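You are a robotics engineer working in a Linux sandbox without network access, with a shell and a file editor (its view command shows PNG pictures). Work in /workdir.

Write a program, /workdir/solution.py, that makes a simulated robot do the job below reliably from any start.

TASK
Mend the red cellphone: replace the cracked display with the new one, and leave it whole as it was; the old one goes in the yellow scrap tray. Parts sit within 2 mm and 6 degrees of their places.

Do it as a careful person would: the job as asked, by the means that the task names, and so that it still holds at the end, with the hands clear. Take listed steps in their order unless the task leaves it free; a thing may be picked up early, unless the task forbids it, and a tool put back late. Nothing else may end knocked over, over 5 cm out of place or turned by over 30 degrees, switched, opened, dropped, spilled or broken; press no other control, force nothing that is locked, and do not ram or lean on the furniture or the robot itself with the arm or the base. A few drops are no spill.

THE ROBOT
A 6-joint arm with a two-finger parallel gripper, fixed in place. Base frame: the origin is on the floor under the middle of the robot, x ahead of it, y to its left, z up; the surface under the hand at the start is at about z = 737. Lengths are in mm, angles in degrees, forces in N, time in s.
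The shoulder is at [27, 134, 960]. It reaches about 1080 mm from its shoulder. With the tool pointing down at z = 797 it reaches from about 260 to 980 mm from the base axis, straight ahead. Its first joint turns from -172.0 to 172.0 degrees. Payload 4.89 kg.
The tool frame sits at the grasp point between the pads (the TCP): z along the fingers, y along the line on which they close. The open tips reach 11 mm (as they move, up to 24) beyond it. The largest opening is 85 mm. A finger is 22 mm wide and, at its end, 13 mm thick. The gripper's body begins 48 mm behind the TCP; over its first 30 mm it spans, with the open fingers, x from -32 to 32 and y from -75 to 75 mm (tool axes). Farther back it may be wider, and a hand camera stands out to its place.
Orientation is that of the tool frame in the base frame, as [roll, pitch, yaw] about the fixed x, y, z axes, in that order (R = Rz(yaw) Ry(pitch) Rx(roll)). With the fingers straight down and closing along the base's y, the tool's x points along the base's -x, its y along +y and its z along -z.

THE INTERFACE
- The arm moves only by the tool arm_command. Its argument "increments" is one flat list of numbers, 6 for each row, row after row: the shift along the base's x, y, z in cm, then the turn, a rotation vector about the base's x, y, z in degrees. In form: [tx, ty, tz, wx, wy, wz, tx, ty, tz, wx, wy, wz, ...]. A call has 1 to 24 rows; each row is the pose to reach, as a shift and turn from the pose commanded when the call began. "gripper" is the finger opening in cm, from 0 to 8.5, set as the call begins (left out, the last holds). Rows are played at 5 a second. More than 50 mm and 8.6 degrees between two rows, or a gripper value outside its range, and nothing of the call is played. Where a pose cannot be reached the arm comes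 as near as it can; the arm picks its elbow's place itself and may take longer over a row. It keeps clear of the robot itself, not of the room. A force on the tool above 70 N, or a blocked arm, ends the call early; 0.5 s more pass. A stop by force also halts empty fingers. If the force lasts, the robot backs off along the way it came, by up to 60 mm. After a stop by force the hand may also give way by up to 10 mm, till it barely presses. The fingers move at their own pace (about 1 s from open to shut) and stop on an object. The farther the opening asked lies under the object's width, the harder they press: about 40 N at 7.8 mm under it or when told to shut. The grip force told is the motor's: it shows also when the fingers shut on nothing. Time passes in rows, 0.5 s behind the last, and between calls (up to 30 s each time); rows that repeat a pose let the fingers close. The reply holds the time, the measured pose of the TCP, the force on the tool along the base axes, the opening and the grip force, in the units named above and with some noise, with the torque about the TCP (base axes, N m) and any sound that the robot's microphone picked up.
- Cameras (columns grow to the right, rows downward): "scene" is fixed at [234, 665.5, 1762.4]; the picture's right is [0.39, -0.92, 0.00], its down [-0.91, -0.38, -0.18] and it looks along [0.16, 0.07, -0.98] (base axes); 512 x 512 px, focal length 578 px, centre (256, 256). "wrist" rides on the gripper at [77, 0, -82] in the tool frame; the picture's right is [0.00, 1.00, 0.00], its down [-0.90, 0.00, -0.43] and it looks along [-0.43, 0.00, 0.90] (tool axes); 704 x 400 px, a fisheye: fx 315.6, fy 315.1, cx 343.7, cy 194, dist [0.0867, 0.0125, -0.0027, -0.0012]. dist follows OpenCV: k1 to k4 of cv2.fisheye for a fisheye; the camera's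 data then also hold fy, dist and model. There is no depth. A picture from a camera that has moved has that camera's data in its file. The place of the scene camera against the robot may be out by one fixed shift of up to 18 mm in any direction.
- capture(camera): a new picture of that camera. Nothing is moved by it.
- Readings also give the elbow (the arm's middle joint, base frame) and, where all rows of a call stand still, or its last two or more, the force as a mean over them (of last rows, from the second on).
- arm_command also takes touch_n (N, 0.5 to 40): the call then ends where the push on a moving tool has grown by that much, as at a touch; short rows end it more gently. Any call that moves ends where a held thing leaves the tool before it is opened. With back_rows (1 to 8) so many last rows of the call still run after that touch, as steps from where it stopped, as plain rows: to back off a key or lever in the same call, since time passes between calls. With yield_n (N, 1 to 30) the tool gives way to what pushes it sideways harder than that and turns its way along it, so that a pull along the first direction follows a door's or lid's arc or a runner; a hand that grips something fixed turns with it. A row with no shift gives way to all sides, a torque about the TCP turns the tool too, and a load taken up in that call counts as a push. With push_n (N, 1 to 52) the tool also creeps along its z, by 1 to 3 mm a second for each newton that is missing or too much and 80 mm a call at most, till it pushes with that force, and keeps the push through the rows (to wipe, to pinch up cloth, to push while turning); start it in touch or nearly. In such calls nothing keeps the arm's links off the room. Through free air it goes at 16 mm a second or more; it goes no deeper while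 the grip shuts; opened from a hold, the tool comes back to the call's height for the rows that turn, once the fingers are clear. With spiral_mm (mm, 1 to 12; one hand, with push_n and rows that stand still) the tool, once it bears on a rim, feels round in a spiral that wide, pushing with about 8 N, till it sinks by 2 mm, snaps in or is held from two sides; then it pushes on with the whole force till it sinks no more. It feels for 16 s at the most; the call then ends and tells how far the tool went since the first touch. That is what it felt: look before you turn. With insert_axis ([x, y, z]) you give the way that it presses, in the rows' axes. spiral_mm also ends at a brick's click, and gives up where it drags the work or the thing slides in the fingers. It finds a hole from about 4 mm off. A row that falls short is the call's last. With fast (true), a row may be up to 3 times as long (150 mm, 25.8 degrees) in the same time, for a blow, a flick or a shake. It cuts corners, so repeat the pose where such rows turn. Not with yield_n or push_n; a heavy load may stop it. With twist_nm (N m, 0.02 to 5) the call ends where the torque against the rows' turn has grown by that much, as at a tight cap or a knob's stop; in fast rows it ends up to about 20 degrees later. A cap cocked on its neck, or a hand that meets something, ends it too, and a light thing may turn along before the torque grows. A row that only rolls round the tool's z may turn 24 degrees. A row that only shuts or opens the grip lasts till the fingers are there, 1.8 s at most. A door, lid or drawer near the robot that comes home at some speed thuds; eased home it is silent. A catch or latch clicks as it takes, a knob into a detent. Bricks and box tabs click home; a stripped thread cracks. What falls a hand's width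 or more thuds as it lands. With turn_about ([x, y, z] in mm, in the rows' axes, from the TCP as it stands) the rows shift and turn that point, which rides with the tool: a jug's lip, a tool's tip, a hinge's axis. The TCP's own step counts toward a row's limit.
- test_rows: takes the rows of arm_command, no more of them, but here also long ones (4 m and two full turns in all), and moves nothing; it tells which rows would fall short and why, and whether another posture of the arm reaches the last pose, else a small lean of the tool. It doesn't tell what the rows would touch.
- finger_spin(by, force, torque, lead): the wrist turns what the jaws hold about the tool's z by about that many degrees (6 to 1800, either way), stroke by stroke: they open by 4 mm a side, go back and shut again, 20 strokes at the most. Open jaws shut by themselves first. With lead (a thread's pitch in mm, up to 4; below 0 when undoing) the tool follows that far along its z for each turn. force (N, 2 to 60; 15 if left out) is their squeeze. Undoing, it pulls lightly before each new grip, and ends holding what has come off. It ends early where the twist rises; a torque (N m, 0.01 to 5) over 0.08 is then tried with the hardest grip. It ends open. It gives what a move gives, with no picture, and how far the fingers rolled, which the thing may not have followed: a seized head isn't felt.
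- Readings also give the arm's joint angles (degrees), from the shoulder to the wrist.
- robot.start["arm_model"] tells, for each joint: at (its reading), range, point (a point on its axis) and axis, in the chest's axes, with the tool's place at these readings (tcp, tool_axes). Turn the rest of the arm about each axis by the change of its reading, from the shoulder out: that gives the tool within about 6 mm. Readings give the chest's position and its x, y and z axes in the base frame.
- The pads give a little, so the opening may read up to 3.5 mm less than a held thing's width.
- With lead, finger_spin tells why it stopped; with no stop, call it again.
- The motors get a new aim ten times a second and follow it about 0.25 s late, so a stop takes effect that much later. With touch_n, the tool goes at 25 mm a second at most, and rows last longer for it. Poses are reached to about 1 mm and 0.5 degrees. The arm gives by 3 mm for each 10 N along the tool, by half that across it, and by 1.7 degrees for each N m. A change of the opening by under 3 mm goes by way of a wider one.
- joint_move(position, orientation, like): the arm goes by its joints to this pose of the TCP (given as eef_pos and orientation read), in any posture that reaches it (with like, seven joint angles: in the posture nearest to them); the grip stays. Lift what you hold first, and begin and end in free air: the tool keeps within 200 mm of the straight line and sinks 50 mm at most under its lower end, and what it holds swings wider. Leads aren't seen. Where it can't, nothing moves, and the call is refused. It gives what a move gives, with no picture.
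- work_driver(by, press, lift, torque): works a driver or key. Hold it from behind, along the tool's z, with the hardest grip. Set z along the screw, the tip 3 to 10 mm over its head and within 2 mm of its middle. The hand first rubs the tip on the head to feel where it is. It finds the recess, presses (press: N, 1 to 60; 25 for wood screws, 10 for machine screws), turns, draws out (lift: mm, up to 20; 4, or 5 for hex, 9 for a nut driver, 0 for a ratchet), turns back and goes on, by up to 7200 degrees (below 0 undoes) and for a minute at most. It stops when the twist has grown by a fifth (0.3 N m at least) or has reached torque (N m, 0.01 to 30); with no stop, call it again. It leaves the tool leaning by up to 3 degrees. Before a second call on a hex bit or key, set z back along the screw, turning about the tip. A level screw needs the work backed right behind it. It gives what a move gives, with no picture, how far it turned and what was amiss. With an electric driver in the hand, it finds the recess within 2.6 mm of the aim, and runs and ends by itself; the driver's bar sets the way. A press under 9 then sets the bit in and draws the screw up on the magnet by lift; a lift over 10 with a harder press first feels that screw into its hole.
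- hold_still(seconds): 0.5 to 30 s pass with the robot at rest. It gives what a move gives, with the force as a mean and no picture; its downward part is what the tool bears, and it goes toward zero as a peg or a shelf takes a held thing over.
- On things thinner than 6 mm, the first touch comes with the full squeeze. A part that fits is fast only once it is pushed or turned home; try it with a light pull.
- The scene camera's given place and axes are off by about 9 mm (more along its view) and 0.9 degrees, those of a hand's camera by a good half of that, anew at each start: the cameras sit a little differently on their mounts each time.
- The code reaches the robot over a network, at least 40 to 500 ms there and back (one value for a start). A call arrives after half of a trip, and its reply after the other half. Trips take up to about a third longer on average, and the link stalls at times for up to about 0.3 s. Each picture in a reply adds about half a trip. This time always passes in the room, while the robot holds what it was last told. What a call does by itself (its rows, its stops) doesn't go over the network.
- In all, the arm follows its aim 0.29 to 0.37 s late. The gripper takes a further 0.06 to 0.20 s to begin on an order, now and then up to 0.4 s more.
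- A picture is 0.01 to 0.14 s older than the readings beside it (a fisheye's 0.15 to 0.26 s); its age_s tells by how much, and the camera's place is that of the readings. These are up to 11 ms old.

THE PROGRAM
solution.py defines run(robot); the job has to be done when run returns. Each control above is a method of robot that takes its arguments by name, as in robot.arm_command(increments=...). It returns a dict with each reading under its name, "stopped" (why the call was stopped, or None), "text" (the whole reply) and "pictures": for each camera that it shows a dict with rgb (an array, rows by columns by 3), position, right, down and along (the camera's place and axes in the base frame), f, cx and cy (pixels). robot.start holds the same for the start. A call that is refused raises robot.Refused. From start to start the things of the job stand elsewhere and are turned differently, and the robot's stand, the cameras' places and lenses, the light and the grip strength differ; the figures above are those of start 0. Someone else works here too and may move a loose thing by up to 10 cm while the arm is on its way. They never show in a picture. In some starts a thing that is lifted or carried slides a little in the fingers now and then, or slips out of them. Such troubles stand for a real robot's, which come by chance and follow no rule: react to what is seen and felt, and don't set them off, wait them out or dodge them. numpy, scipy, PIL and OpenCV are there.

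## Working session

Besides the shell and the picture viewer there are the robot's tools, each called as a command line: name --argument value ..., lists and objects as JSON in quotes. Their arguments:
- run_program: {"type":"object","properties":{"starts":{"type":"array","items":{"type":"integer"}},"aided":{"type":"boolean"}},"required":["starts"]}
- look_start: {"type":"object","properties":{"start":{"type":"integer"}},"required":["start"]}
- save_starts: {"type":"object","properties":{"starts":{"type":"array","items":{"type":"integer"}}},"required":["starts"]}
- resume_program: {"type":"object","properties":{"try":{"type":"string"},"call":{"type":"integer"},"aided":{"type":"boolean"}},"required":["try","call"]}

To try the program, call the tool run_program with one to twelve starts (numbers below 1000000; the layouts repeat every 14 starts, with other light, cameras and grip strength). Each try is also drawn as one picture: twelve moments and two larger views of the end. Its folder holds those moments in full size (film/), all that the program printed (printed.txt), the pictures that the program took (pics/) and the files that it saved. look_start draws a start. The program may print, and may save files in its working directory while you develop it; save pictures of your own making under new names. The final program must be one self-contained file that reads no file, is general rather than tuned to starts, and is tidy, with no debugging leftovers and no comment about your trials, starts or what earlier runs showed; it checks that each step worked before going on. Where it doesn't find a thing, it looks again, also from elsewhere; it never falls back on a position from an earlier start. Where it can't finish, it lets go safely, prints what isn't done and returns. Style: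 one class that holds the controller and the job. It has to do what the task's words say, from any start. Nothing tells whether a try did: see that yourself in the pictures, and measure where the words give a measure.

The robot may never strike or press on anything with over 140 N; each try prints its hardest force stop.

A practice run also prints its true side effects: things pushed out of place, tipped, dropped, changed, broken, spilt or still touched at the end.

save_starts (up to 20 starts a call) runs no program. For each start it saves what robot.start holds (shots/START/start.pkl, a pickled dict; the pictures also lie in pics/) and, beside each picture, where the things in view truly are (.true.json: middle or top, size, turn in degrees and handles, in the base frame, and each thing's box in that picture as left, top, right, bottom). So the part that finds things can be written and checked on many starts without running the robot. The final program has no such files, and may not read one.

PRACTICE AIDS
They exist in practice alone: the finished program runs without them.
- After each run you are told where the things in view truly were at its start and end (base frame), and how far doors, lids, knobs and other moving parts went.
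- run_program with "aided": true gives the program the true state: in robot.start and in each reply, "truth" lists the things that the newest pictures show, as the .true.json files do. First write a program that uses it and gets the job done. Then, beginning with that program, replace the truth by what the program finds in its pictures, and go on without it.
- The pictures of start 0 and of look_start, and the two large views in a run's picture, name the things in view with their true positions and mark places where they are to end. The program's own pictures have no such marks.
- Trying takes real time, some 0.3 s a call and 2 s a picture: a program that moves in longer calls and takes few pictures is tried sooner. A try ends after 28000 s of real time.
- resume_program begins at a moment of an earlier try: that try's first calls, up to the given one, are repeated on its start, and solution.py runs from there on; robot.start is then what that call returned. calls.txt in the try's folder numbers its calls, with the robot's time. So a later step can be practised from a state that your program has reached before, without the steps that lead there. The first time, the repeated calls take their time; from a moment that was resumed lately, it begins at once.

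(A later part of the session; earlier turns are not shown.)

run_program --starts '[0,1,2,3,4,5,6,7,8,11,12,13]' --aided true

```text
start 0: the program ran to its end; ended at 92 s after 75 calls; force stops 0; side effects: none; picture: runs/013_start0/film.png
truly, at the start (base frame, mm): keypad middle [323.0, 700.0, 762.0], turned -90.0 degrees; new display middle [278.0, 832.0, 743.0], turned -77.0 degrees; cellphone body middle [350.0, 700.0, 756.0], turned -90.0 degrees; display bezel middle [375.0, 700.0, 761.0], turned -90.0 degrees; red front shell middle [350.0, 700.0, 762.0], turned -90.0 degrees; cracked display middle [375.0, 700.0, 761.0], turned -90.0 degrees; scrap top [452.0, 572.0, 741.0], turned -85.0 degrees; orange cloth middle [349.0, 309.0, 749.0]; yellow neck ring middle [552.0, 193.0, 740.0], turned -90.0 degrees; mist pump middle [555.0, 115.0, 749.0], turned 174.0 degrees; pink cloth middle [534.0, 363.0, 752.0]; purple bottle middle [552.0, 25.0, 787.0], turned -90.0 degrees; leaflet middle [724.0, 25.0, 868.0], turned -90.0 degrees
truly, at the end (base frame, mm): keypad middle [323.0, 700.0, 762.0], turned -90.0 degrees; new display middle [278.0, 832.0, 743.0], turned -77.0 degrees; cellphone body middle [350.0, 700.0, 756.0], turned -90.0 degrees; display bezel middle [252.0, 600.0, 739.0], turned -90.0 degrees; red front shell middle [465.0, 770.0, 740.0], turned -90.0 degrees; cracked display middle [450.0, 572.0, 742.0], turned -90.0 degrees; scrap top [452.0, 572.0, 741.0], turned -85.0 degrees; yellow scrap tray middle [452.0, 572.0, 749.0], turned -85.0 degrees; leaflet middle [765.0, 693.0, 868.0], turned -91.0 degrees; pink cloth middle [534.0, 363.0, 752.0]
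, 740.0] -90.0 0 [737.0, 743.0]
     cd_hand0 cracked display [374.0, 699.0, 775.0] -90.0 0 [773.0, 776.0]
go t 79.4 p [472.1, 571.8, 809.5] o [-180.0, 0.0, 180.0] F [0.2, 0.6, 0.3] T [-0.05, 0.03, 0.0] open 34.9 19.4 stop   [-0.2, -0.36, -0.04]
     tray new display [278.0, 832.0, 743.0] -77.0 9 [737.0, 749.0]
     tray display bezel [252.0, 600.0, 739.0] -90.0 0 [737.0, 741.0]
     tray red front shell [465.0, 770.0, 740.0] -90.0 0 [737.0, 743.0]
     tray cracked display [472.0, 572.0, 788.0] -90.0 0 [786.0, 790.0]
go t 80.8 p [451.4, 573.2, 795.7] o [-180.0, 0.0, -179.9] F [0.1, 0.2, 0.2] T [-0.01, -0.02, -0.01] open 34.9 19.2 stop   
go t 82.1 p [450.7, 572.1, 770.4] o [-180.0, 0.0, 180.0] F [-0.4, -0.5, -0.1] T [-0.02, -0.01, -0.01] open 34.9 19.1 stop   
go t 83.9 p [450.7, 571.9, 764.3] o [-180.0, 0.0, -179.9] F [-0.7, 0.4, 0.1] T [0.01, -0.02, -0.02] open 34.9 19.1 stop stopped in row 6: the force on the tool changed by as much a  
grip t 85.2 p [450.7, 571.9, 764.3] o [-180.0, 0.0, 180.0] F [-1.0, -1.1, 0.3] T [0.02, -0.02, 0.0] open 41.6 0.0 stop   [-0.09, 0.04, 0.05]
go t 86.3 p [452.3, 573.6, 810.2] o [-180.0, 0.0, -179.9] F [0.5, -0.8, -0.2] T [-0.02, 0.03, -0.01] open 41.6 0.0 stop   
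go t 87.6 p [477.2, 574.1, 823.3] o [-180.0, 0.0, 180.0] F [0.0, -0.8, 0.0] T [-0.01, -0.01, 0.03] open 41.6 0.2 stop   [0.15, -0.01, 0.06]
     cd_tray new display [278.0, 832.0, 743.0] -77.0 9 [737.0, 749.0]
     cd_tray display bezel [252.0, 600.0, 739.0] -90.0 0 [737.0, 741.0]
     cd_tray red front shell [465.0, 770.0, 740.0] -90.0 0 [737.0, 743.0]
     cd_tray cracked display [450.0, 572.0, 742.0] -90.0 0 [741.0, 744.0]
go t 89.6 p [398.0, 699.4, 814.4] o [-180.0, 0.0, -179.9] F [-0.2, 0.6, 0.4] T [0.0, -0.01, 0.03] open 41.6 0.1 stop   [-0.35, 0.75, 0.15]
     empty new display [278.0, 832.0, 743.0] -77.0 9 [737.0, 749.0]
     empty display bezel [252.0, 600.0, 739.0] -90.0 0 [737.0, 741.0]
     empty red front shell [465.0, 770.0, 740.0] -90.0 0 [737.0, 743.0]
     empty cracked display [450.0, 572.0, 742.0] -90.0 0 [741.0, 744.0]
go t 91.7 p [398.8, 695.5, 982.5] o [-180.0, 0.0, -179.9] F [0.2, -0.5, 0.2] T [0.03, 0.01, 0.01] open 85.4 0.1 stop   [-0.45, -0.13, 0.55]
     survey2 new display [278.0, 832.0, 743.0] -77.0 9 [737.0, 749.0]
     survey2 display bezel [252.0, 600.0, 739.0] -90.0 0 [737.0, 741.0]
     survey2 red front shell [465.0, 770.0, 740.0] -90.0 0 [737.0, 743.0]
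     survey2 cracked display [450.0, 572.0, 742.0] -90.0 0 [741.0, 744.0]

start 1: the program ran to its end; ended at 99 s after 69 calls; force stops 0; side effects: none; picture: runs/013_start1/film.png
truly, at the start (base frame, mm): keypad middle [323.0, 700.0, 762.0], turned -90.0 degrees; new display middle [274.0, 821.0, 742.0], turned -90.0 degrees; cellphone body middle [350.0, 700.0, 756.0], turned -90.0 degrees; red front shell middle [350.0, 700.0, 762.0], turned -90.0 degrees; cracked display middle [375.0, 700.0, 761.0], turned -90.0 degrees; scrap top [475.0, 582.0, 741.0], turned -73.0 degrees; orange cloth middle [349.0, 309.0, 749.0]; pink cloth middle [533.0, 363.0, 752.0]; yellow neck ring middle [552.0, 193.0, 740.0], turned -90.0 degrees; mist pump middle [555.0, 116.0, 749.0], turned 174.0 degrees; purple bottle middle [552.0, 25.0, 787.0], turned -90.0 degrees; yellow scrap tray middle [475.0, 582.0, 749.0], turned -73.0 degrees
truly, at the end (base frame, mm): keypad middle [323.0, 700.0, 762.0], turned -90.0 degrees; new display middle [274.0, 821.0, 742.0], turned -90.0 degrees; cellphone body middle [350.0, 700.0, 756.0], turned -90.0 degrees; display bezel middle [250.0, 600.0, 739.0], turned -90.0 degrees; red front shell middle [466.0, 770.0, 740.0], turned -90.0 degrees; cracked display middle [475.0, 582.0, 742.0], turned -90.0 degrees; scrap top [475.0, 582.0, 741.0], turned -73.0 degrees; yellow scrap tray middle [475.0, 582.0, 749.0], turned -73.0 degrees; leaflet middle [739.0, 717.0, 868.0], turned -93.0 degrees; pink cloth middle [533.0, 363.0, 752.0]
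 [274.0, 821.0, 742.0] -90.0 9 [737.0, 747.0]
     cd_hand0 display bezel [250.0, 600.0, 739.0] -90.0 0 [737.0, 741.0]
     cd_hand0 red front shell [466.0, 770.0, 740.0] -90.0 0 [737.0, 743.0]
     cd_hand0 cracked display [375.0, 701.0, 775.0] -90.0 0 [773.0, 776.0]
go t 84.1 p [494.6, 582.4, 809.4] o [-179.9, 0.3, 180.0] F [0.6, 0.1, -0.1] T [-0.01, -0.01, 0.03] open 34.8 9.4 stop   [0.27, -0.05, 0.32]
     tray new display [274.0, 821.0, 742.0] -90.0 9 [737.0, 747.0]
     tray red front shell [466.0, 770.0, 740.0] -90.0 0 [737.0, 743.0]
     tray cracked display [494.0, 583.0, 788.0] -90.0 0 [786.0, 789.0]
go t 85.9 p [475.0, 582.4, 794.5] o [-179.9, 0.3, 180.0] F [0.3, 0.7, -0.3] T [0.0, -0.03, 0.03] open 34.8 9.9 stop   
go t 87.4 p [474.9, 581.8, 769.6] o [-179.9, 0.3, 180.0] F [0.0, 0.4, -0.2] T [0.0, -0.01, 0.0] open 34.8 9.3 stop   
go t 89.5 p [475.1, 582.0, 764.0] o [-179.9, 0.3, 180.0] F [0.2, 0.3, -0.5] T [0.0, -0.01, 0.03] open 34.8 9.5 stop stopped in row 6: the force on the tool changed by as much a  
grip t 90.9 p [475.1, 582.0, 764.0] o [-179.9, 0.3, 180.0] F [-0.3, 0.1, 0.1] T [0.0, -0.01, 0.01] open 42.3 0.1 stop   [0.0, -0.06, 0.09]
go t 92.2 p [474.6, 581.4, 809.9] o [-179.9, 0.3, 180.0] F [0.2, 0.2, 0.1] T [0.02, 0.03, -0.02] open 42.3 0.2 stop   
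go t 93.6 p [499.5, 582.5, 821.0] o [179.9, -0.2, 180.0] F [0.1, -0.2, 1.5] T [0.01, 0.02, -0.01] open 42.3 0.1 stop   [0.54, -0.08, 0.15]
     cd_tray new display [274.0, 821.0, 742.0] -90.0 9 [737.0, 747.0]
     cd_tray red front shell [466.0, 770.0, 740.0] -90.0 0 [737.0, 743.0]
     cd_tray cracked display [475.0, 582.0, 742.0] -90.0 0 [741.0, 744.0]
go t 96.0 p [399.4, 699.4, 812.6] o [-180.0, -0.2, 180.0] F [-0.3, -0.3, 0.0] T [0.0, -0.02, 0.0] open 42.3 0.1 stop   [-0.6, 0.68, -0.42]
     empty new display [274.0, 821.0, 742.0] -90.0 9 [737.0, 747.0]
     empty display bezel [250.0, 600.0, 739.0] -90.0 0 [737.0, 741.0]
     empty red front shell [466.0, 770.0, 740.0] -90.0 0 [737.0, 743.0]
     empty cracked display [475.0, 582.0, 742.0] -90.0 0 [741.0, 744.0]
go t 98.7 p [399.6, 699.8, 980.5] o [179.8, -0.1, 180.0] F [-0.3, -0.5, -0.2] T [-0.02, 0.0, 0.0] open 85.2 0.0 stop   [-0.04, -0.15, 0.14]
     survey2 new display [274.0, 821.0, 742.0] -90.0 9 [737.0, 747.0]
     survey2 display bezel [250.0, 600.0, 739.0] -90.0 0 [737.0, 741.0]
     survey2 red front shell [466.0, 770.0, 740.0] -90.0 0 [737.0, 743.0]
     survey2 cracked display [475.0, 582.0, 742.0] -90.0 0 [741.0, 744.0]

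start 2: the program ran to its end; ended at 100 s after 76 calls; force stops 0; side effects: none; picture: runs/013_start2/film.png
truly, at the start (base frame, mm): keypad middle [323.0, 700.0, 762.0], turned -90.0 degrees; new display middle [325.0, 808.0, 744.0], turned -53.0 degrees; cellphone body middle [350.0, 700.0, 756.0], turned -90.0 degrees; red front shell middle [350.0, 700.0, 762.0], turned -90.0 degrees; cracked display middle [375.0, 700.0, 761.0], turned -90.0 degrees; scrap top [403.0, 580.0, 741.0], turned -106.0 degrees
truly, at the end (base frame, mm): keypad middle [323.0, 700.0, 762.0], turned -90.0 degrees; new display middle [325.0, 808.0, 744.0], turned -53.0 degrees; cellphone body middle [350.0, 700.0, 756.0], turned -90.0 degrees; display bezel middle [250.0, 599.0, 739.0], turned -90.0 degrees; red front shell middle [465.0, 770.0, 740.0], turned -90.0 degrees; cracked display middle [402.0, 579.0, 742.0], turned -90.0 degrees; scrap top [403.0, 580.0, 741.0], turned -106.0 degrees; yellow scrap tray middle [403.0, 580.0, 749.0], turned -106.0 degrees; leaflet middle [765.0, 719.0, 868.0], turned -88.0 degrees; pink cloth middle [534.0, 363.0, 752.0]
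 [737.0, 743.0]
     cd_hand0 cracked display [374.0, 701.0, 775.0] -90.0 0 [773.0, 776.0]
go t 86.2 p [422.9, 578.9, 809.2] o [180.0, -0.1, -179.8] F [-0.3, -0.6, 0.8] T [0.02, -0.01, 0.02] open 34.9 10.7 stop   [-0.07, -0.51, -0.04]
     tray new display [325.0, 808.0, 744.0] -53.0 19 [737.0, 751.0]
     tray display bezel [250.0, 599.0, 739.0] -90.0 0 [737.0, 741.0]
     tray red front shell [465.0, 770.0, 740.0] -90.0 0 [737.0, 743.0]
     tray cracked display [422.0, 579.0, 788.0] -90.0 0 [786.0, 789.0]
go t 87.9 p [403.2, 578.9, 794.4] o [180.0, -0.1, -179.8] F [-0.1, -0.2, -1.0] T [0.01, -0.02, 0.01] open 34.9 11.2 stop   
go t 89.3 p [402.3, 579.7, 769.7] o [180.0, -0.1, -179.8] F [-0.1, -0.4, 0.0] T [0.02, 0.0, -0.02] open 34.9 10.5 stop   
go t 91.2 p [402.0, 579.4, 764.1] o [180.0, -0.1, -179.8] F [0.6, -0.2, 0.2] T [-0.01, -0.05, 0.04] open 34.9 10.8 stop stopped in row 6: the force on the tool changed by as much a  
grip t 92.8 p [402.0, 579.4, 764.1] o [180.0, -0.1, -179.8] F [-0.9, 0.3, -0.4] T [0.01, 0.02, -0.02] open 42.5 0.1 stop   [0.06, 0.0, -0.07]
go t 94.0 p [403.2, 578.8, 808.4] o [180.0, -0.1, -179.8] F [0.1, 0.5, -0.1] T [-0.01, 0.0, 0.03] open 42.5 0.1 stop   
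go t 95.4 p [428.6, 579.4, 819.3] o [180.0, -0.1, -179.8] F [-0.1, -0.2, -0.7] T [0.01, 0.03, -0.04] open 42.5 0.0 stop   [0.44, -0.14, -0.23]
     cd_tray new display [325.0, 808.0, 744.0] -53.0 19 [737.0, 751.0]
     cd_tray display bezel [250.0, 599.0, 739.0] -90.0 0 [737.0, 741.0]
     cd_tray red front shell [465.0, 770.0, 740.0] -90.0 0 [737.0, 743.0]
     cd_tray cracked display [402.0, 579.0, 742.0] -90.0 0 [741.0, 744.0]
go t 97.7 p [399.5, 700.1, 810.7] o [180.0, -0.1, -179.8] F [-0.7, -0.2, -0.1] T [-0.02, 0.02, -0.02] open 42.5 0.1 stop   [-0.2, 0.84, -0.01]
     empty new display [325.0, 808.0, 744.0] -53.0 19 [737.0, 751.0]
     empty display bezel [250.0, 599.0, 739.0] -90.0 0 [737.0, 741.0]
     empty red front shell [465.0, 770.0, 740.0] -90.0 0 [737.0, 743.0]
     empty cracked display [402.0, 579.0, 742.0] -90.0 0 [741.0, 744.0]
go t 100.1 p [402.1, 699.7, 981.5] o [-179.9, -0.1, -179.8] F [-0.6, -1.0, 0.0] T [0.02, -0.01, 0.01] open 85.4 0.0 stop   [-0.31, -0.25, 0.62]
     survey2 new display [325.0, 808.0, 744.0] -53.0 19 [737.0, 751.0]
     survey2 display bezel [250.0, 599.0, 739.0] -90.0 0 [737.0, 741.0]
     survey2 red front shell [465.0, 770.0, 740.0] -90.0 0 [737.0, 743.0]
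     survey2 cracked display [402.0, 579.0, 742.0] -90.0 0 [741.0, 744.0]

start 3: the program ran to its end; ended at 118 s after 73 calls; force stops 0; side effects: none; picture: runs/013_start3/film.png
truly, at the start (base frame, mm): keypad middle [323.0, 700.0, 762.0], turned -90.0 degrees; new display middle [325.0, 829.0, 745.0], turned -90.0 degrees; cellphone body middle [350.0, 700.0, 756.0], turned -90.0 degrees; red front shell middle [350.0, 700.0, 762.0], turned -90.0 degrees; cracked display middle [375.0, 700.0, 761.0], turned -90.0 degrees; scrap top [346.0, 565.0, 741.0], turned -96.0 degrees
truly, at the end (base frame, mm): keypad middle [323.0, 700.0, 762.0], turned -90.0 degrees; new display middle [325.0, 829.0, 745.0], turned -90.0 degrees; cellphone body middle [350.0, 700.0, 756.0], turned -90.0 degrees; display bezel middle [470.0, 660.0, 739.0], turned -90.0 degrees; red front shell middle [465.0, 771.0, 740.0], turned -90.0 degrees; cracked display middle [346.0, 565.0, 742.0], turned -90.0 degrees; scrap top [346.0, 565.0, 741.0], turned -96.0 degrees; yellow scrap tray middle [346.0, 565.0, 749.0], turned -96.0 degrees; leaflet middle [730.0, 678.0, 868.0], turned -79.0 degrees; pink cloth middle [533.0, 363.0, 752.0]
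, 771.0, 740.0] -90.0 0 [737.0, 743.0]
     cd_hand0 cracked display [376.0, 700.0, 775.0] -90.0 0 [774.0, 777.0]
go t 101.1 p [365.3, 566.1, 809.9] o [180.0, 0.0, -180.0] F [0.2, 1.1, 0.1] T [0.01, 0.0, 0.0] open 34.7 20.2 stop   [0.2, -0.49, 0.25]
     tray new display [325.0, 829.0, 745.0] -90.0 18 [737.0, 754.0]
     tray display bezel [470.0, 660.0, 739.0] -90.0 0 [737.0, 741.0]
     tray red front shell [465.0, 771.0, 740.0] -90.0 0 [737.0, 743.0]
     tray cracked display [365.0, 566.0, 788.0] -90.0 0 [787.0, 790.0]
go t 103.2 p [346.4, 565.3, 795.6] o [180.0, 0.0, -180.0] F [-0.6, -0.9, -0.3] T [-0.02, -0.01, -0.02] open 34.7 20.1 stop   
go t 104.9 p [346.4, 565.8, 770.1] o [180.0, 0.0, -180.0] F [-0.8, 0.2, 0.6] T [0.02, 0.0, 0.01] open 34.7 20.0 stop   
go t 107.1 p [346.5, 564.8, 764.1] o [180.0, 0.0, -180.0] F [0.5, 0.1, -0.4] T [-0.01, 0.0, 0.0] open 34.7 19.6 stop stopped in row 6: the force on the tool changed by as much a  
grip t 108.7 p [346.5, 564.8, 764.1] o [180.0, 0.0, -180.0] F [0.6, 1.0, 0.1] T [0.02, 0.01, -0.03] open 42.2 0.1 stop   [-0.03, -0.06, -0.1]
go t 110.2 p [347.0, 565.7, 809.5] o [180.0, 0.0, -180.0] F [0.6, 0.5, -0.5] T [-0.01, -0.01, 0.01] open 42.2 0.1 stop   
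go t 111.8 p [370.5, 565.9, 820.1] o [180.0, 0.0, -180.0] F [0.1, 0.2, 0.4] T [0.0, 0.0, 0.03] open 42.2 0.0 stop   [0.13, 0.0, -0.02]
     cd_tray new display [325.0, 829.0, 745.0] -90.0 18 [737.0, 754.0]
     cd_tray display bezel [470.0, 660.0, 739.0] -90.0 0 [737.0, 741.0]
     cd_tray red front shell [465.0, 771.0, 740.0] -90.0 0 [737.0, 743.0]
     cd_tray cracked display [346.0, 565.0, 742.0] -90.0 0 [741.0, 744.0]
go t 114.6 p [400.4, 700.7, 812.9] o [180.0, 0.0, -180.0] F [-1.3, 1.1, -0.1] T [0.05, 0.01, -0.01] open 42.2 0.1 stop   [0.49, 0.74, 0.16]
     empty new display [325.0, 829.0, 745.0] -90.0 18 [737.0, 754.0]
     empty display bezel [470.0, 660.0, 739.0] -90.0 0 [737.0, 741.0]
     empty red front shell [465.0, 771.0, 740.0] -90.0 0 [737.0, 743.0]
     empty cracked display [346.0, 565.0, 742.0] -90.0 0 [741.0, 744.0]
go t 117.6 p [401.3, 700.4, 980.1] o [179.9, 0.1, -180.0] F [-0.7, 0.9, 0.5] T [0.01, 0.02, -0.01] open 85.3 0.1 stop   [-0.15, -0.25, 0.43]
     survey2 new display [325.0, 829.0, 745.0] -90.0 18 [737.0, 754.0]
     survey2 display bezel [470.0, 660.0, 739.0] -90.0 0 [737.0, 741.0]
     survey2 red front shell [465.0, 771.0, 740.0] -90.0 0 [737.0, 743.0]
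     survey2 cracked display [346.0, 565.0, 742.0] -90.0 0 [741.0, 744.0]

start 4: the program ran to its end; ended at 99 s after 76 calls; force stops 0; side effects: none; picture: runs/013_start4/film.png
truly, at the start (base frame, mm): keypad middle [323.0, 700.0, 762.0], turned -90.0 degrees; new display middle [312.0, 844.0, 743.0], turned -100.0 degrees; cellphone body middle [350.0, 700.0, 756.0], turned -90.0 degrees; red front shell middle [350.0, 700.0, 762.0], turned -90.0 degrees; cracked display middle [375.0, 700.0, 761.0], turned -90.0 degrees; scrap top [492.0, 608.0, 741.0], turned -88.0 degrees; orange cloth middle [349.0, 309.0, 749.0]; pink cloth middle [534.0, 363.0, 752.0]; yellow scrap tray middle [492.0, 608.0, 749.0], turned -88.0 degrees; yellow neck ring middle [552.0, 193.0, 740.0], turned -90.0 degrees
truly, at the end (base frame, mm): keypad middle [324.0, 700.0, 762.0], turned -90.0 degrees; new display middle [312.0, 844.0, 743.0], turned -100.0 degrees; cellphone body middle [350.0, 700.0, 756.0], turned -90.0 degrees; display bezel middle [249.0, 601.0, 739.0], turned -90.0 degrees; red front shell middle [464.0, 770.0, 740.0], turned -90.0 degrees; cracked display middle [492.0, 609.0, 742.0], turned -90.0 degrees; scrap top [492.0, 608.0, 741.0], turned -88.0 degrees; yellow scrap tray middle [492.0, 608.0, 749.0], turned -88.0 degrees; leaflet middle [703.0, 688.0, 868.0], turned -94.0 degrees; pink cloth middle [534.0, 363.0, 752.0]
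00.0 14 [737.0, 750.0]
     cd_hand0 display bezel [249.0, 601.0, 739.0] -90.0 0 [737.0, 741.0]
     cd_hand0 red front shell [464.0, 770.0, 740.0] -90.0 0 [737.0, 743.0]
     cd_hand0 cracked display [375.0, 701.0, 775.0] -90.0 0 [774.0, 777.0]
go t 85.2 p [511.6, 608.2, 809.4] o [180.0, 0.3, -179.7] F [0.7, 0.8, -0.5] T [-0.01, 0.01, 0.01] open 34.9 17.6 stop   [0.17, -0.2, -0.48]
     tray new display [312.0, 844.0, 743.0] -100.0 14 [737.0, 750.0]
     tray red front shell [464.0, 770.0, 740.0] -90.0 0 [737.0, 743.0]
     tray cracked display [512.0, 608.0, 788.0] -90.0 0 [786.0, 789.0]
go t 86.8 p [492.5, 608.2, 795.2] o [180.0, 0.3, -179.7] F [-1.0, -0.9, -0.5] T [-0.02, 0.0, 0.02] open 34.9 17.4 stop   
go t 88.2 p [492.2, 608.4, 769.4] o [180.0, 0.3, -179.7] F [0.3, -0.4, -0.8] T [0.01, -0.02, -0.02] open 34.9 17.6 stop   
go t 90.0 p [492.0, 608.3, 764.0] o [180.0, 0.3, -179.7] F [0.2, -0.3, -0.3] T [-0.01, 0.01, 0.03] open 34.9 17.5 stop stopped in row 6: the force on the tool changed by as much a  
grip t 91.6 p [492.0, 608.3, 763.9] o [180.0, 0.3, -179.7] F [1.0, -1.0, -0.2] T [0.04, 0.0, 0.0] open 42.5 0.0 stop   [0.02, 0.09, 0.05]
go t 92.7 p [492.3, 609.2, 809.5] o [180.0, 0.3, -179.7] F [-0.5, -0.3, -0.2] T [0.03, 0.04, 0.03] open 42.5 0.0 stop   
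go t 94.1 p [517.8, 607.8, 822.7] o [179.9, -0.2, 179.8] F [1.0, 0.5, 0.8] T [0.02, -0.01, 0.01] open 42.5 0.1 stop   [0.09, -0.04, 0.39]
     cd_tray new display [312.0, 844.0, 743.0] -100.0 14 [737.0, 750.0]
     cd_tray red front shell [464.0, 770.0, 740.0] -90.0 0 [737.0, 743.0]
     cd_tray cracked display [492.0, 609.0, 742.0] -90.0 0 [741.0, 744.0]
go t 96.2 p [398.9, 697.2, 812.2] o [-179.9, -0.1, 179.8] F [-0.4, 0.0, 0.4] T [-0.02, 0.02, -0.01] open 42.5 0.0 stop   [-0.46, 0.57, -0.02]
     empty new display [312.0, 844.0, 743.0] -100.0 14 [737.0, 750.0]
     empty display bezel [249.0, 601.0, 739.0] -90.0 0 [737.0, 741.0]
     empty red front shell [464.0, 770.0, 740.0] -90.0 0 [737.0, 743.0]
     empty cracked display [492.0, 609.0, 742.0] -90.0 0 [741.0, 744.0]
go t 98.6 p [400.5, 699.8, 979.8] o [-179.9, -0.2, 179.8] F [-0.2, -0.6, -0.6] T [-0.01, 0.02, 0.02] open 85.1 0.0 stop   [0.1, -0.18, 0.82]
     survey2 new display [312.0, 844.0, 743.0] -100.0 14 [737.0, 750.0]
     survey2 display bezel [249.0, 601.0, 739.0] -90.0 0 [737.0, 741.0]
     survey2 red front shell [464.0, 770.0, 740.0] -90.0 0 [737.0, 743.0]
     survey2 cracked display [492.0, 609.0, 742.0] -90.0 0 [741.0, 744.0]

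start 5: the program ran to its end; ended at 97 s after 76 calls; force stops 0; side effects: none; picture: runs/013_start5/film.png
truly, at the start (base frame, mm): keypad middle [323.0, 700.0, 762.0], turned -90.0 degrees; new display middle [306.0, 818.0, 746.0], turned -99.0 degrees; cellphone body middle [350.0, 700.0, 756.0], turned -90.0 degrees; display bezel middle [375.0, 700.0, 761.0], turned -90.0 degrees; red front shell middle [350.0, 700.0, 762.0], turned -90.0 degrees; cracked display middle [375.0, 700.0, 761.0], turned -90.0 degrees; scrap top [482.0, 568.0, 741.0], turned -78.0 degrees; yellow neck ring middle [552.0, 193.0, 740.0], turned -90.0 degrees; mist pump middle [555.0, 115.0, 749.0], turned 174.0 degrees; pink cloth middle [534.0, 363.0, 752.0]; purple bottle middle [552.0, 25.0, 787.0], turned -90.0 degrees; orange cloth middle [349.0, 309.0, 749.0]; leaflet middle [724.0, 25.0, 868.0], turned -90.0 degrees; yellow scrap tray middle [482.0, 568.0, 749.0], turned -78.0 degrees
truly, at the end (base frame, mm): keypad middle [323.0, 700.0, 762.0], turned -90.0 degrees; new display middle [306.0, 818.0, 746.0], turned -99.0 degrees; cellphone body middle [350.0, 700.0, 756.0], turned -90.0 degrees; display bezel middle [250.0, 600.0, 739.0], turned -90.0 degrees; red front shell middle [465.0, 770.0, 740.0], turned -90.0 degrees; cracked display middle [481.0, 570.0, 742.0], turned -94.0 degrees; scrap top [482.0, 568.0, 741.0], turned -78.0 degrees; yellow scrap tray middle [482.0, 568.0, 749.0], turned -78.0 degrees; leaflet middle [736.0, 715.0, 868.0], turned -78.0 degrees; pink cloth middle [534.0, 363.0, 752.0]
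 [250.0, 600.0, 739.0] -90.0 0 [737.0, 741.0]
     cd_hand0 red front shell [465.0, 770.0, 740.0] -90.0 0 [737.0, 743.0]
     cd_hand0 cracked display [374.0, 700.0, 775.0] -90.0 0 [773.0, 776.0]
go t 83.2 p [500.9, 568.1, 810.1] o [-179.9, 0.0, 179.6] F [0.0, -0.1, 0.2] T [-0.02, 0.0, 0.02] open 35.1 15.3 stop   [0.34, -0.5, 0.1]
     tray new display [306.0, 818.0, 746.0] -99.0 0 [744.0, 747.0]
     tray red front shell [465.0, 770.0, 740.0] -90.0 0 [737.0, 743.0]
     tray cracked display [501.0, 568.0, 788.0] -90.0 0 [787.0, 790.0]
go t 84.8 p [482.4, 567.2, 795.0] o [-179.9, 0.0, 179.6] F [-0.3, 0.8, -0.3] T [-0.01, -0.02, 0.03] open 35.1 15.5 stop   
go t 86.1 p [482.2, 568.2, 773.1] o [-180.0, 0.0, 179.6] F [-0.2, 0.1, -0.3] T [-0.01, 0.02, 0.01] open 29.8 0.1 stop stopped in row 3: the held thing left the tool; the commande  
go t 87.9 p [482.4, 568.2, 767.4] o [-180.0, 0.0, 179.6] F [-0.1, 0.0, 0.4] T [0.03, 0.0, 0.03] open 29.8 0.0 stop stopped in row 6: the force on the tool changed by as much a  
grip t 89.5 p [482.4, 568.1, 767.5] o [-180.0, 0.0, 179.6] F [0.6, -0.1, 0.5] T [0.07, -0.01, -0.03] open 42.5 0.0 stop   [-0.12, 0.12, 0.02]
go t 90.6 p [482.2, 568.3, 812.3] o [-180.0, 0.0, 179.6] F [0.3, 0.5, 0.7] T [-0.03, -0.01, -0.01] open 42.5 0.0 stop   
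go t 92.0 p [506.0, 568.3, 821.5] o [-180.0, 0.0, -179.8] F [0.0, -0.2, 0.2] T [0.0, -0.02, -0.05] open 42.5 0.1 stop   [0.06, -0.25, 0.07]
     cd_tray new display [306.0, 818.0, 746.0] -99.0 0 [744.0, 747.0]
     cd_tray red front shell [465.0, 770.0, 740.0] -90.0 0 [737.0, 743.0]
     cd_tray cracked display [481.0, 570.0, 742.0] -94.0 0 [741.0, 744.0]
go t 94.3 p [396.8, 701.1, 813.1] o [-180.0, 0.0, -179.8] F [0.3, 0.4, 0.3] T [-0.05, -0.01, 0.01] open 42.5 0.1 stop   [-0.27, 0.76, -0.31]
     empty new display [306.0, 818.0, 746.0] -99.0 0 [744.0, 747.0]
     empty display bezel [250.0, 600.0, 739.0] -90.0 0 [737.0, 741.0]
     empty red front shell [465.0, 770.0, 740.0] -90.0 0 [737.0, 743.0]
     empty cracked display [481.0, 570.0, 742.0] -94.0 0 [741.0, 744.0]
go t 96.6 p [399.3, 699.8, 980.8] o [-179.9, 0.0, -179.8] F [0.6, 0.1, -0.5] T [-0.01, -0.01, 0.02] open 84.9 0.0 stop   [-0.02, -0.28, 0.14]
     survey2 new display [306.0, 818.0, 746.0] -99.0 0 [744.0, 747.0]
     survey2 display bezel [250.0, 600.0, 739.0] -90.0 0 [737.0, 741.0]
     survey2 red front shell [465.0, 770.0, 740.0] -90.0 0 [737.0, 743.0]
     survey2 cracked display [481.0, 570.0, 742.0] -94.0 0 [741.0, 744.0]

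start 6: the program ran to its end; ended at 109 s after 75 calls; force stops 0; side effects: none; picture: runs/013_start6/film.png
truly, at the start (base frame, mm): keypad middle [323.0, 700.0, 762.0], turned -90.0 degrees; new display middle [281.0, 838.0, 743.0], turned -60.0 degrees; cellphone body middle [350.0, 700.0, 756.0], turned -90.0 degrees; red front shell middle [350.0, 700.0, 762.0], turned -90.0 degrees; cracked display middle [375.0, 700.0, 761.0], turned -90.0 degrees; scrap top [495.0, 609.0, 741.0], turned -86.0 degrees
truly, at the end (base frame, mm): keypad middle [323.0, 700.0, 762.0], turned -90.0 degrees; new display middle [281.0, 838.0, 743.0], turned -60.0 degrees; cellphone body middle [350.0, 700.0, 756.0], turned -90.0 degrees; display bezel middle [252.0, 599.0, 739.0], turned -90.0 degrees; red front shell middle [463.0, 770.0, 740.0], turned -90.0 degrees; cracked display middle [495.0, 609.0, 742.0], turned -90.0 degrees; scrap top [495.0, 609.0, 741.0], turned -86.0 degrees; yellow scrap tray middle [495.0, 609.0, 749.0], turned -86.0 degrees; leaflet middle [713.0, 712.0, 868.0], turned -90.0 degrees; pink cloth middle [534.0, 363.0, 752.0]
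743.0] -60.0 15 [737.0, 749.0]
     cd_hand0 display bezel [252.0, 599.0, 739.0] -90.0 0 [737.0, 741.0]
     cd_hand0 red front shell [463.0, 770.0, 740.0] -90.0 0 [737.0, 743.0]
     cd_hand0 cracked display [375.0, 702.0, 774.0] -90.0 0 [772.0, 775.0]
go t 93.8 p [513.3, 609.0, 810.7] o [179.8, 0.1, 179.6] F [-0.4, -0.4, 0.7] T [-0.02, -0.02, 0.03] open 34.9 15.4 stop   [0.17, -0.19, -0.11]
     tray new display [281.0, 838.0, 743.0] -60.0 15 [737.0, 749.0]
     tray red front shell [463.0, 770.0, 740.0] -90.0 0 [737.0, 743.0]
     tray cracked display [514.0, 609.0, 789.0] -90.0 0 [787.0, 791.0]
go t 95.6 p [494.6, 608.0, 794.2] o [179.8, 0.1, 179.6] F [0.0, 0.1, -1.1] T [0.0, 0.0, -0.03] open 34.9 15.5 stop   
go t 97.1 p [495.6, 608.5, 768.3] o [179.8, 0.1, 179.6] F [0.3, 0.0, -0.2] T [-0.04, -0.02, 0.01] open 34.9 15.3 stop   
go t 99.1 p [494.5, 609.1, 764.2] o [179.9, 0.1, 179.6] F [-0.1, -0.4, -0.4] T [-0.02, -0.02, 0.01] open 34.9 15.5 stop stopped in row 6: the force on the tool changed by as much a  
grip t 100.6 p [494.2, 608.3, 764.1] o [179.8, 0.1, 179.6] F [-0.5, 0.4, -0.4] T [-0.02, 0.0, 0.0] open 42.2 0.0 stop   [0.13, 0.08, 0.14]
go t 101.9 p [495.7, 609.5, 809.7] o [179.8, 0.1, 179.7] F [-1.1, -0.3, 0.3] T [-0.03, -0.05, 0.01] open 42.2 0.1 stop   
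go t 103.6 p [519.5, 610.3, 821.8] o [179.9, 0.1, -179.9] F [0.0, 0.4, -0.2] T [0.02, 0.02, 0.01] open 42.2 0.1 stop   [-0.12, 0.02, 0.05]
     cd_tray new display [281.0, 838.0, 743.0] -60.0 15 [737.0, 749.0]
     cd_tray red front shell [463.0, 770.0, 740.0] -90.0 0 [737.0, 743.0]
     cd_tray cracked display [495.0, 609.0, 742.0] -90.0 0 [741.0, 744.0]
go t 106.0 p [399.7, 698.0, 813.6] o [179.9, 0.1, -179.8] F [0.5, -0.5, 0.0] T [0.0, 0.03, 0.01] open 42.2 0.0 stop   [-0.3, 0.4, -0.04]
     empty new display [281.0, 838.0, 743.0] -60.0 15 [737.0, 749.0]
     empty display bezel [252.0, 599.0, 739.0] -90.0 0 [737.0, 741.0]
     empty red front shell [463.0, 770.0, 740.0] -90.0 0 [737.0, 743.0]
     empty cracked display [495.0, 609.0, 742.0] -90.0 0 [741.0, 744.0]
go t 108.7 p [400.2, 699.3, 979.3] o [179.9, 0.1, -179.8] F [0.4, -0.2, -0.7] T [-0.03, -0.02, 0.01] open 85.2 0.1 stop   [-0.74, 0.08, 0.52]
     survey2 new display [281.0, 838.0, 743.0] -60.0 15 [737.0, 749.0]
     survey2 display bezel [252.0, 599.0, 739.0] -90.0 0 [737.0, 741.0]
     survey2 red front shell [463.0, 770.0, 740.0] -90.0 0 [737.0, 743.0]
     survey2 cracked display [495.0, 609.0, 742.0] -90.0 0 [741.0, 744.0]

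start 7: the program ran to its end; ended at 104 s after 73 calls; force stops 0; side effects: none; picture: runs/013_start7/film.png
truly, at the start (base frame, mm): keypad middle [323.0, 700.0, 762.0], turned -90.0 degrees; new display middle [322.0, 822.0, 746.0], turned -92.0 degrees; cellphone body middle [350.0, 700.0, 756.0], turned -90.0 degrees; red front shell middle [350.0, 700.0, 762.0], turned -90.0 degrees; cracked display middle [375.0, 700.0, 761.0], turned -90.0 degrees; scrap top [480.0, 598.0, 741.0], turned -83.0 degrees
truly, at the end (base frame, mm): keypad middle [323.0, 700.0, 762.0], turned -90.0 degrees; new display middle [322.0, 822.0, 746.0], turned -92.0 degrees; cellphone body middle [350.0, 700.0, 756.0], turned -90.0 degrees; display bezel middle [249.0, 600.0, 739.0], turned -90.0 degrees; red front shell middle [465.0, 770.0, 740.0], turned -90.0 degrees; cracked display middle [480.0, 597.0, 742.0], turned -90.0 degrees; scrap top [480.0, 598.0, 741.0], turned -83.0 degrees; yellow scrap tray middle [480.0, 598.0, 749.0], turned -83.0 degrees; leaflet middle [779.0, 664.0, 868.0], turned -89.0 degrees; pink cloth middle [534.0, 363.0, 752.0]
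.0, 746.0] -92.0 0 [744.0, 747.0]
     cd_hand0 display bezel [249.0, 600.0, 739.0] -90.0 0 [737.0, 741.0]
     cd_hand0 red front shell [465.0, 770.0, 740.0] -90.0 0 [737.0, 743.0]
     cd_hand0 cracked display [376.0, 700.0, 775.0] -90.0 0 [773.0, 776.0]
go t 89.5 p [501.2, 595.4, 810.3] o [-180.0, 0.0, 180.0] F [0.3, 0.0, -0.9] T [-0.01, -0.02, 0.02] open 34.8 18.0 stop   [0.4, -0.27, -0.26]
     tray new display [322.0, 822.0, 746.0] -92.0 0 [744.0, 747.0]
     tray red front shell [465.0, 770.0, 740.0] -90.0 0 [737.0, 743.0]
     tray cracked display [501.0, 595.0, 789.0] -90.0 0 [787.0, 790.0]
go t 91.3 p [480.3, 596.8, 795.1] o [-180.0, 0.0, 180.0] F [-0.3, 0.2, 1.0] T [0.01, 0.0, -0.01] open 34.8 17.8 stop   
go t 92.7 p [479.2, 596.9, 770.2] o [-180.0, 0.0, 180.0] F [-0.5, -0.8, 0.4] T [0.0, 0.01, -0.01] open 34.8 18.3 stop   
go t 94.6 p [480.2, 596.9, 764.0] o [-180.0, 0.0, 180.0] F [-0.4, -0.1, 0.1] T [-0.02, -0.05, -0.03] open 34.8 18.1 stop stopped in row 6: the force on the tool changed by as much a  
grip t 96.1 p [479.3, 597.1, 764.1] o [-180.0, 0.0, 180.0] F [0.1, -0.3, -0.6] T [0.02, 0.0, 0.02] open 42.0 0.1 stop   [0.07, 0.21, 0.06]
go t 97.3 p [480.0, 595.4, 809.6] o [-180.0, 0.0, 180.0] F [-0.9, 0.3, 0.5] T [-0.01, 0.01, -0.01] open 42.3 0.0 stop   
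go t 98.8 p [504.4, 597.1, 821.1] o [-180.0, 0.0, 180.0] F [0.0, 0.4, 0.5] T [0.02, 0.04, 0.0] open 42.3 0.1 stop   [0.54, 0.26, 0.18]
     cd_tray new display [322.0, 822.0, 746.0] -92.0 0 [744.0, 747.0]
     cd_tray red front shell [465.0, 770.0, 740.0] -90.0 0 [737.0, 743.0]
     cd_tray cracked display [480.0, 597.0, 742.0] -90.0 0 [741.0, 744.0]
go t 101.1 p [399.7, 700.4, 815.8] o [-180.0, 0.0, 180.0] F [-0.7, 0.0, -0.2] T [0.01, -0.03, 0.01] open 42.3 0.0 stop   [-0.68, 0.76, 0.03]
     empty new display [322.0, 822.0, 746.0] -92.0 0 [744.0, 747.0]
     empty display bezel [249.0, 600.0, 739.0] -90.0 0 [737.0, 741.0]
     empty red front shell [465.0, 770.0, 740.0] -90.0 0 [737.0, 743.0]
     empty cracked display [480.0, 597.0, 742.0] -90.0 0 [741.0, 744.0]
go t 103.7 p [398.5, 703.8, 981.1] o [-179.9, -0.1, 180.0] F [-0.9, -0.4, 0.0] T [0.02, -0.01, 0.02] open 85.3 0.1 stop   [0.04, -0.38, 0.38]
     survey2 new display [322.0, 822.0, 746.0] -92.0 0 [744.0, 747.0]
     survey2 display bezel [249.0, 600.0, 739.0] -90.0 0 [737.0, 741.0]
     survey2 red front shell [465.0, 770.0, 740.0] -90.0 0 [737.0, 743.0]
     survey2 cracked display [480.0, 597.0, 742.0] -90.0 0 [741.0, 744.0]

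start 8: the program ran to its end; ended at 96 s after 71 calls; force stops 0; side effects: none; picture: runs/013_start8/film.png
truly, at the start (base frame, mm): keypad middle [323.0, 700.0, 762.0], turned -90.0 degrees; new display middle [334.0, 815.0, 744.0], turned -118.0 degrees; cellphone body middle [350.0, 700.0, 756.0], turned -90.0 degrees; red front shell middle [350.0, 700.0, 762.0], turned -90.0 degrees; cracked display middle [375.0, 700.0, 761.0], turned -90.0 degrees; scrap top [490.0, 587.0, 741.0], turned -88.0 degrees; orange cloth middle [349.0, 309.0, 749.0]
truly, at the end (base frame, mm): keypad middle [323.0, 700.0, 762.0], turned -90.0 degrees; new display middle [334.0, 815.0, 744.0], turned -118.0 degrees; cellphone body middle [350.0, 700.0, 756.0], turned -90.0 degrees; display bezel middle [250.0, 600.0, 739.0], turned -90.0 degrees; red front shell middle [465.0, 770.0, 740.0], turned -90.0 degrees; cracked display middle [490.0, 587.0, 742.0], turned -90.0 degrees; scrap top [490.0, 587.0, 741.0], turned -88.0 degrees; yellow scrap tray middle [490.0, 587.0, 749.0], turned -88.0 degrees; leaflet middle [712.0, 752.0, 868.0], turned -80.0 degrees; pink cloth middle [534.0, 363.0, 752.0]
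44.0] -118.0 13 [737.0, 751.0]
     cd_hand0 display bezel [250.0, 600.0, 739.0] -90.0 0 [737.0, 741.0]
     cd_hand0 red front shell [465.0, 770.0, 740.0] -90.0 0 [737.0, 743.0]
     cd_hand0 cracked display [375.0, 701.0, 774.0] -90.0 0 [773.0, 776.0]
go t 81.3 p [511.3, 586.8, 810.0] o [-179.9, 0.0, -179.7] F [0.0, -0.2, 0.3] T [0.01, 0.02, -0.02] open 35.4 12.6 stop   [0.44, 0.01, 0.3]
     tray new display [334.0, 815.0, 744.0] -118.0 13 [737.0, 751.0]
     tray red front shell [465.0, 770.0, 740.0] -90.0 0 [737.0, 743.0]
     tray cracked display [511.0, 587.0, 788.0] -90.0 0 [787.0, 790.0]
go t 83.0 p [490.1, 587.2, 795.4] o [-179.9, 0.0, -179.7] F [0.3, -0.5, -0.5] T [0.04, -0.02, 0.02] open 35.4 12.8 stop   
go t 84.4 p [490.3, 586.8, 769.3] o [-179.9, 0.0, -179.7] F [-0.3, -0.3, 0.0] T [0.0, 0.01, -0.01] open 35.4 12.7 stop   
go t 86.3 p [490.1, 587.1, 763.9] o [-179.9, 0.0, -179.7] F [-0.2, 0.3, 0.0] T [0.04, 0.03, 0.0] open 35.4 12.7 stop stopped in row 6: the force on the tool changed by as much a  
grip t 87.9 p [490.8, 587.0, 764.1] o [-179.9, 0.0, -179.7] F [0.7, 0.0, 1.0] T [0.01, 0.04, 0.03] open 42.4 0.1 stop   [0.01, -0.18, -0.03]
go t 89.1 p [489.8, 587.2, 808.7] o [-179.9, 0.0, -179.7] F [-2.0, 0.0, 0.3] T [0.02, 0.01, 0.0] open 42.4 0.1 stop   
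go t 90.5 p [513.9, 586.1, 821.1] o [-179.9, 0.0, 179.8] F [-0.4, -0.1, 0.3] T [0.05, -0.01, 0.0] open 42.4 0.1 stop   [0.11, 0.21, -0.02]
     cd_tray new display [334.0, 815.0, 744.0] -118.0 13 [737.0, 751.0]
     cd_tray red front shell [465.0, 770.0, 740.0] -90.0 0 [737.0, 743.0]
     cd_tray cracked display [490.0, 587.0, 742.0] -90.0 0 [741.0, 744.0]
go t 92.9 p [399.3, 702.1, 811.1] o [-179.9, 0.0, 179.8] F [-0.2, 0.0, -0.1] T [0.0, 0.0, 0.01] open 42.4 0.0 stop   [-0.14, 0.17, 0.27]
     empty new display [334.0, 815.0, 744.0] -118.0 13 [737.0, 751.0]
     empty display bezel [250.0, 600.0, 739.0] -90.0 0 [737.0, 741.0]
     empty red front shell [465.0, 770.0, 740.0] -90.0 0 [737.0, 743.0]
     empty cracked display [490.0, 587.0, 742.0] -90.0 0 [741.0, 744.0]
go t 95.4 p [399.2, 702.4, 980.4] o [180.0, 0.0, 179.8] F [-0.2, -0.1, 0.0] T [0.0, 0.02, -0.01] open 85.4 0.0 stop   [-0.03, -0.22, 0.51]
     survey2 new display [334.0, 815.0, 744.0] -118.0 13 [737.0, 751.0]
     survey2 display bezel [250.0, 600.0, 739.0] -90.0 0 [737.0, 741.0]
     survey2 red front shell [465.0, 770.0, 740.0] -90.0 0 [737.0, 743.0]
     survey2 cracked display [490.0, 587.0, 742.0] -90.0 0 [741.0, 744.0]

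start 11: the program ran to its end; ended at 94 s after 73 calls; force stops 0; side effects: none; picture: runs/013_start11/film.png
truly, at the start (base frame, mm): keypad middle [323.0, 700.0, 762.0], turned -90.0 degrees; new display middle [312.0, 811.0, 745.0], turned -117.0 degrees; cellphone body middle [350.0, 700.0, 756.0], turned -90.0 degrees; red front shell middle [350.0, 700.0, 762.0], turned -90.0 degrees; cracked display middle [375.0, 700.0, 761.0], turned -90.0 degrees; scrap top [492.0, 622.0, 741.0], turned -89.0 degrees; orange cloth middle [349.0, 309.0, 749.0]
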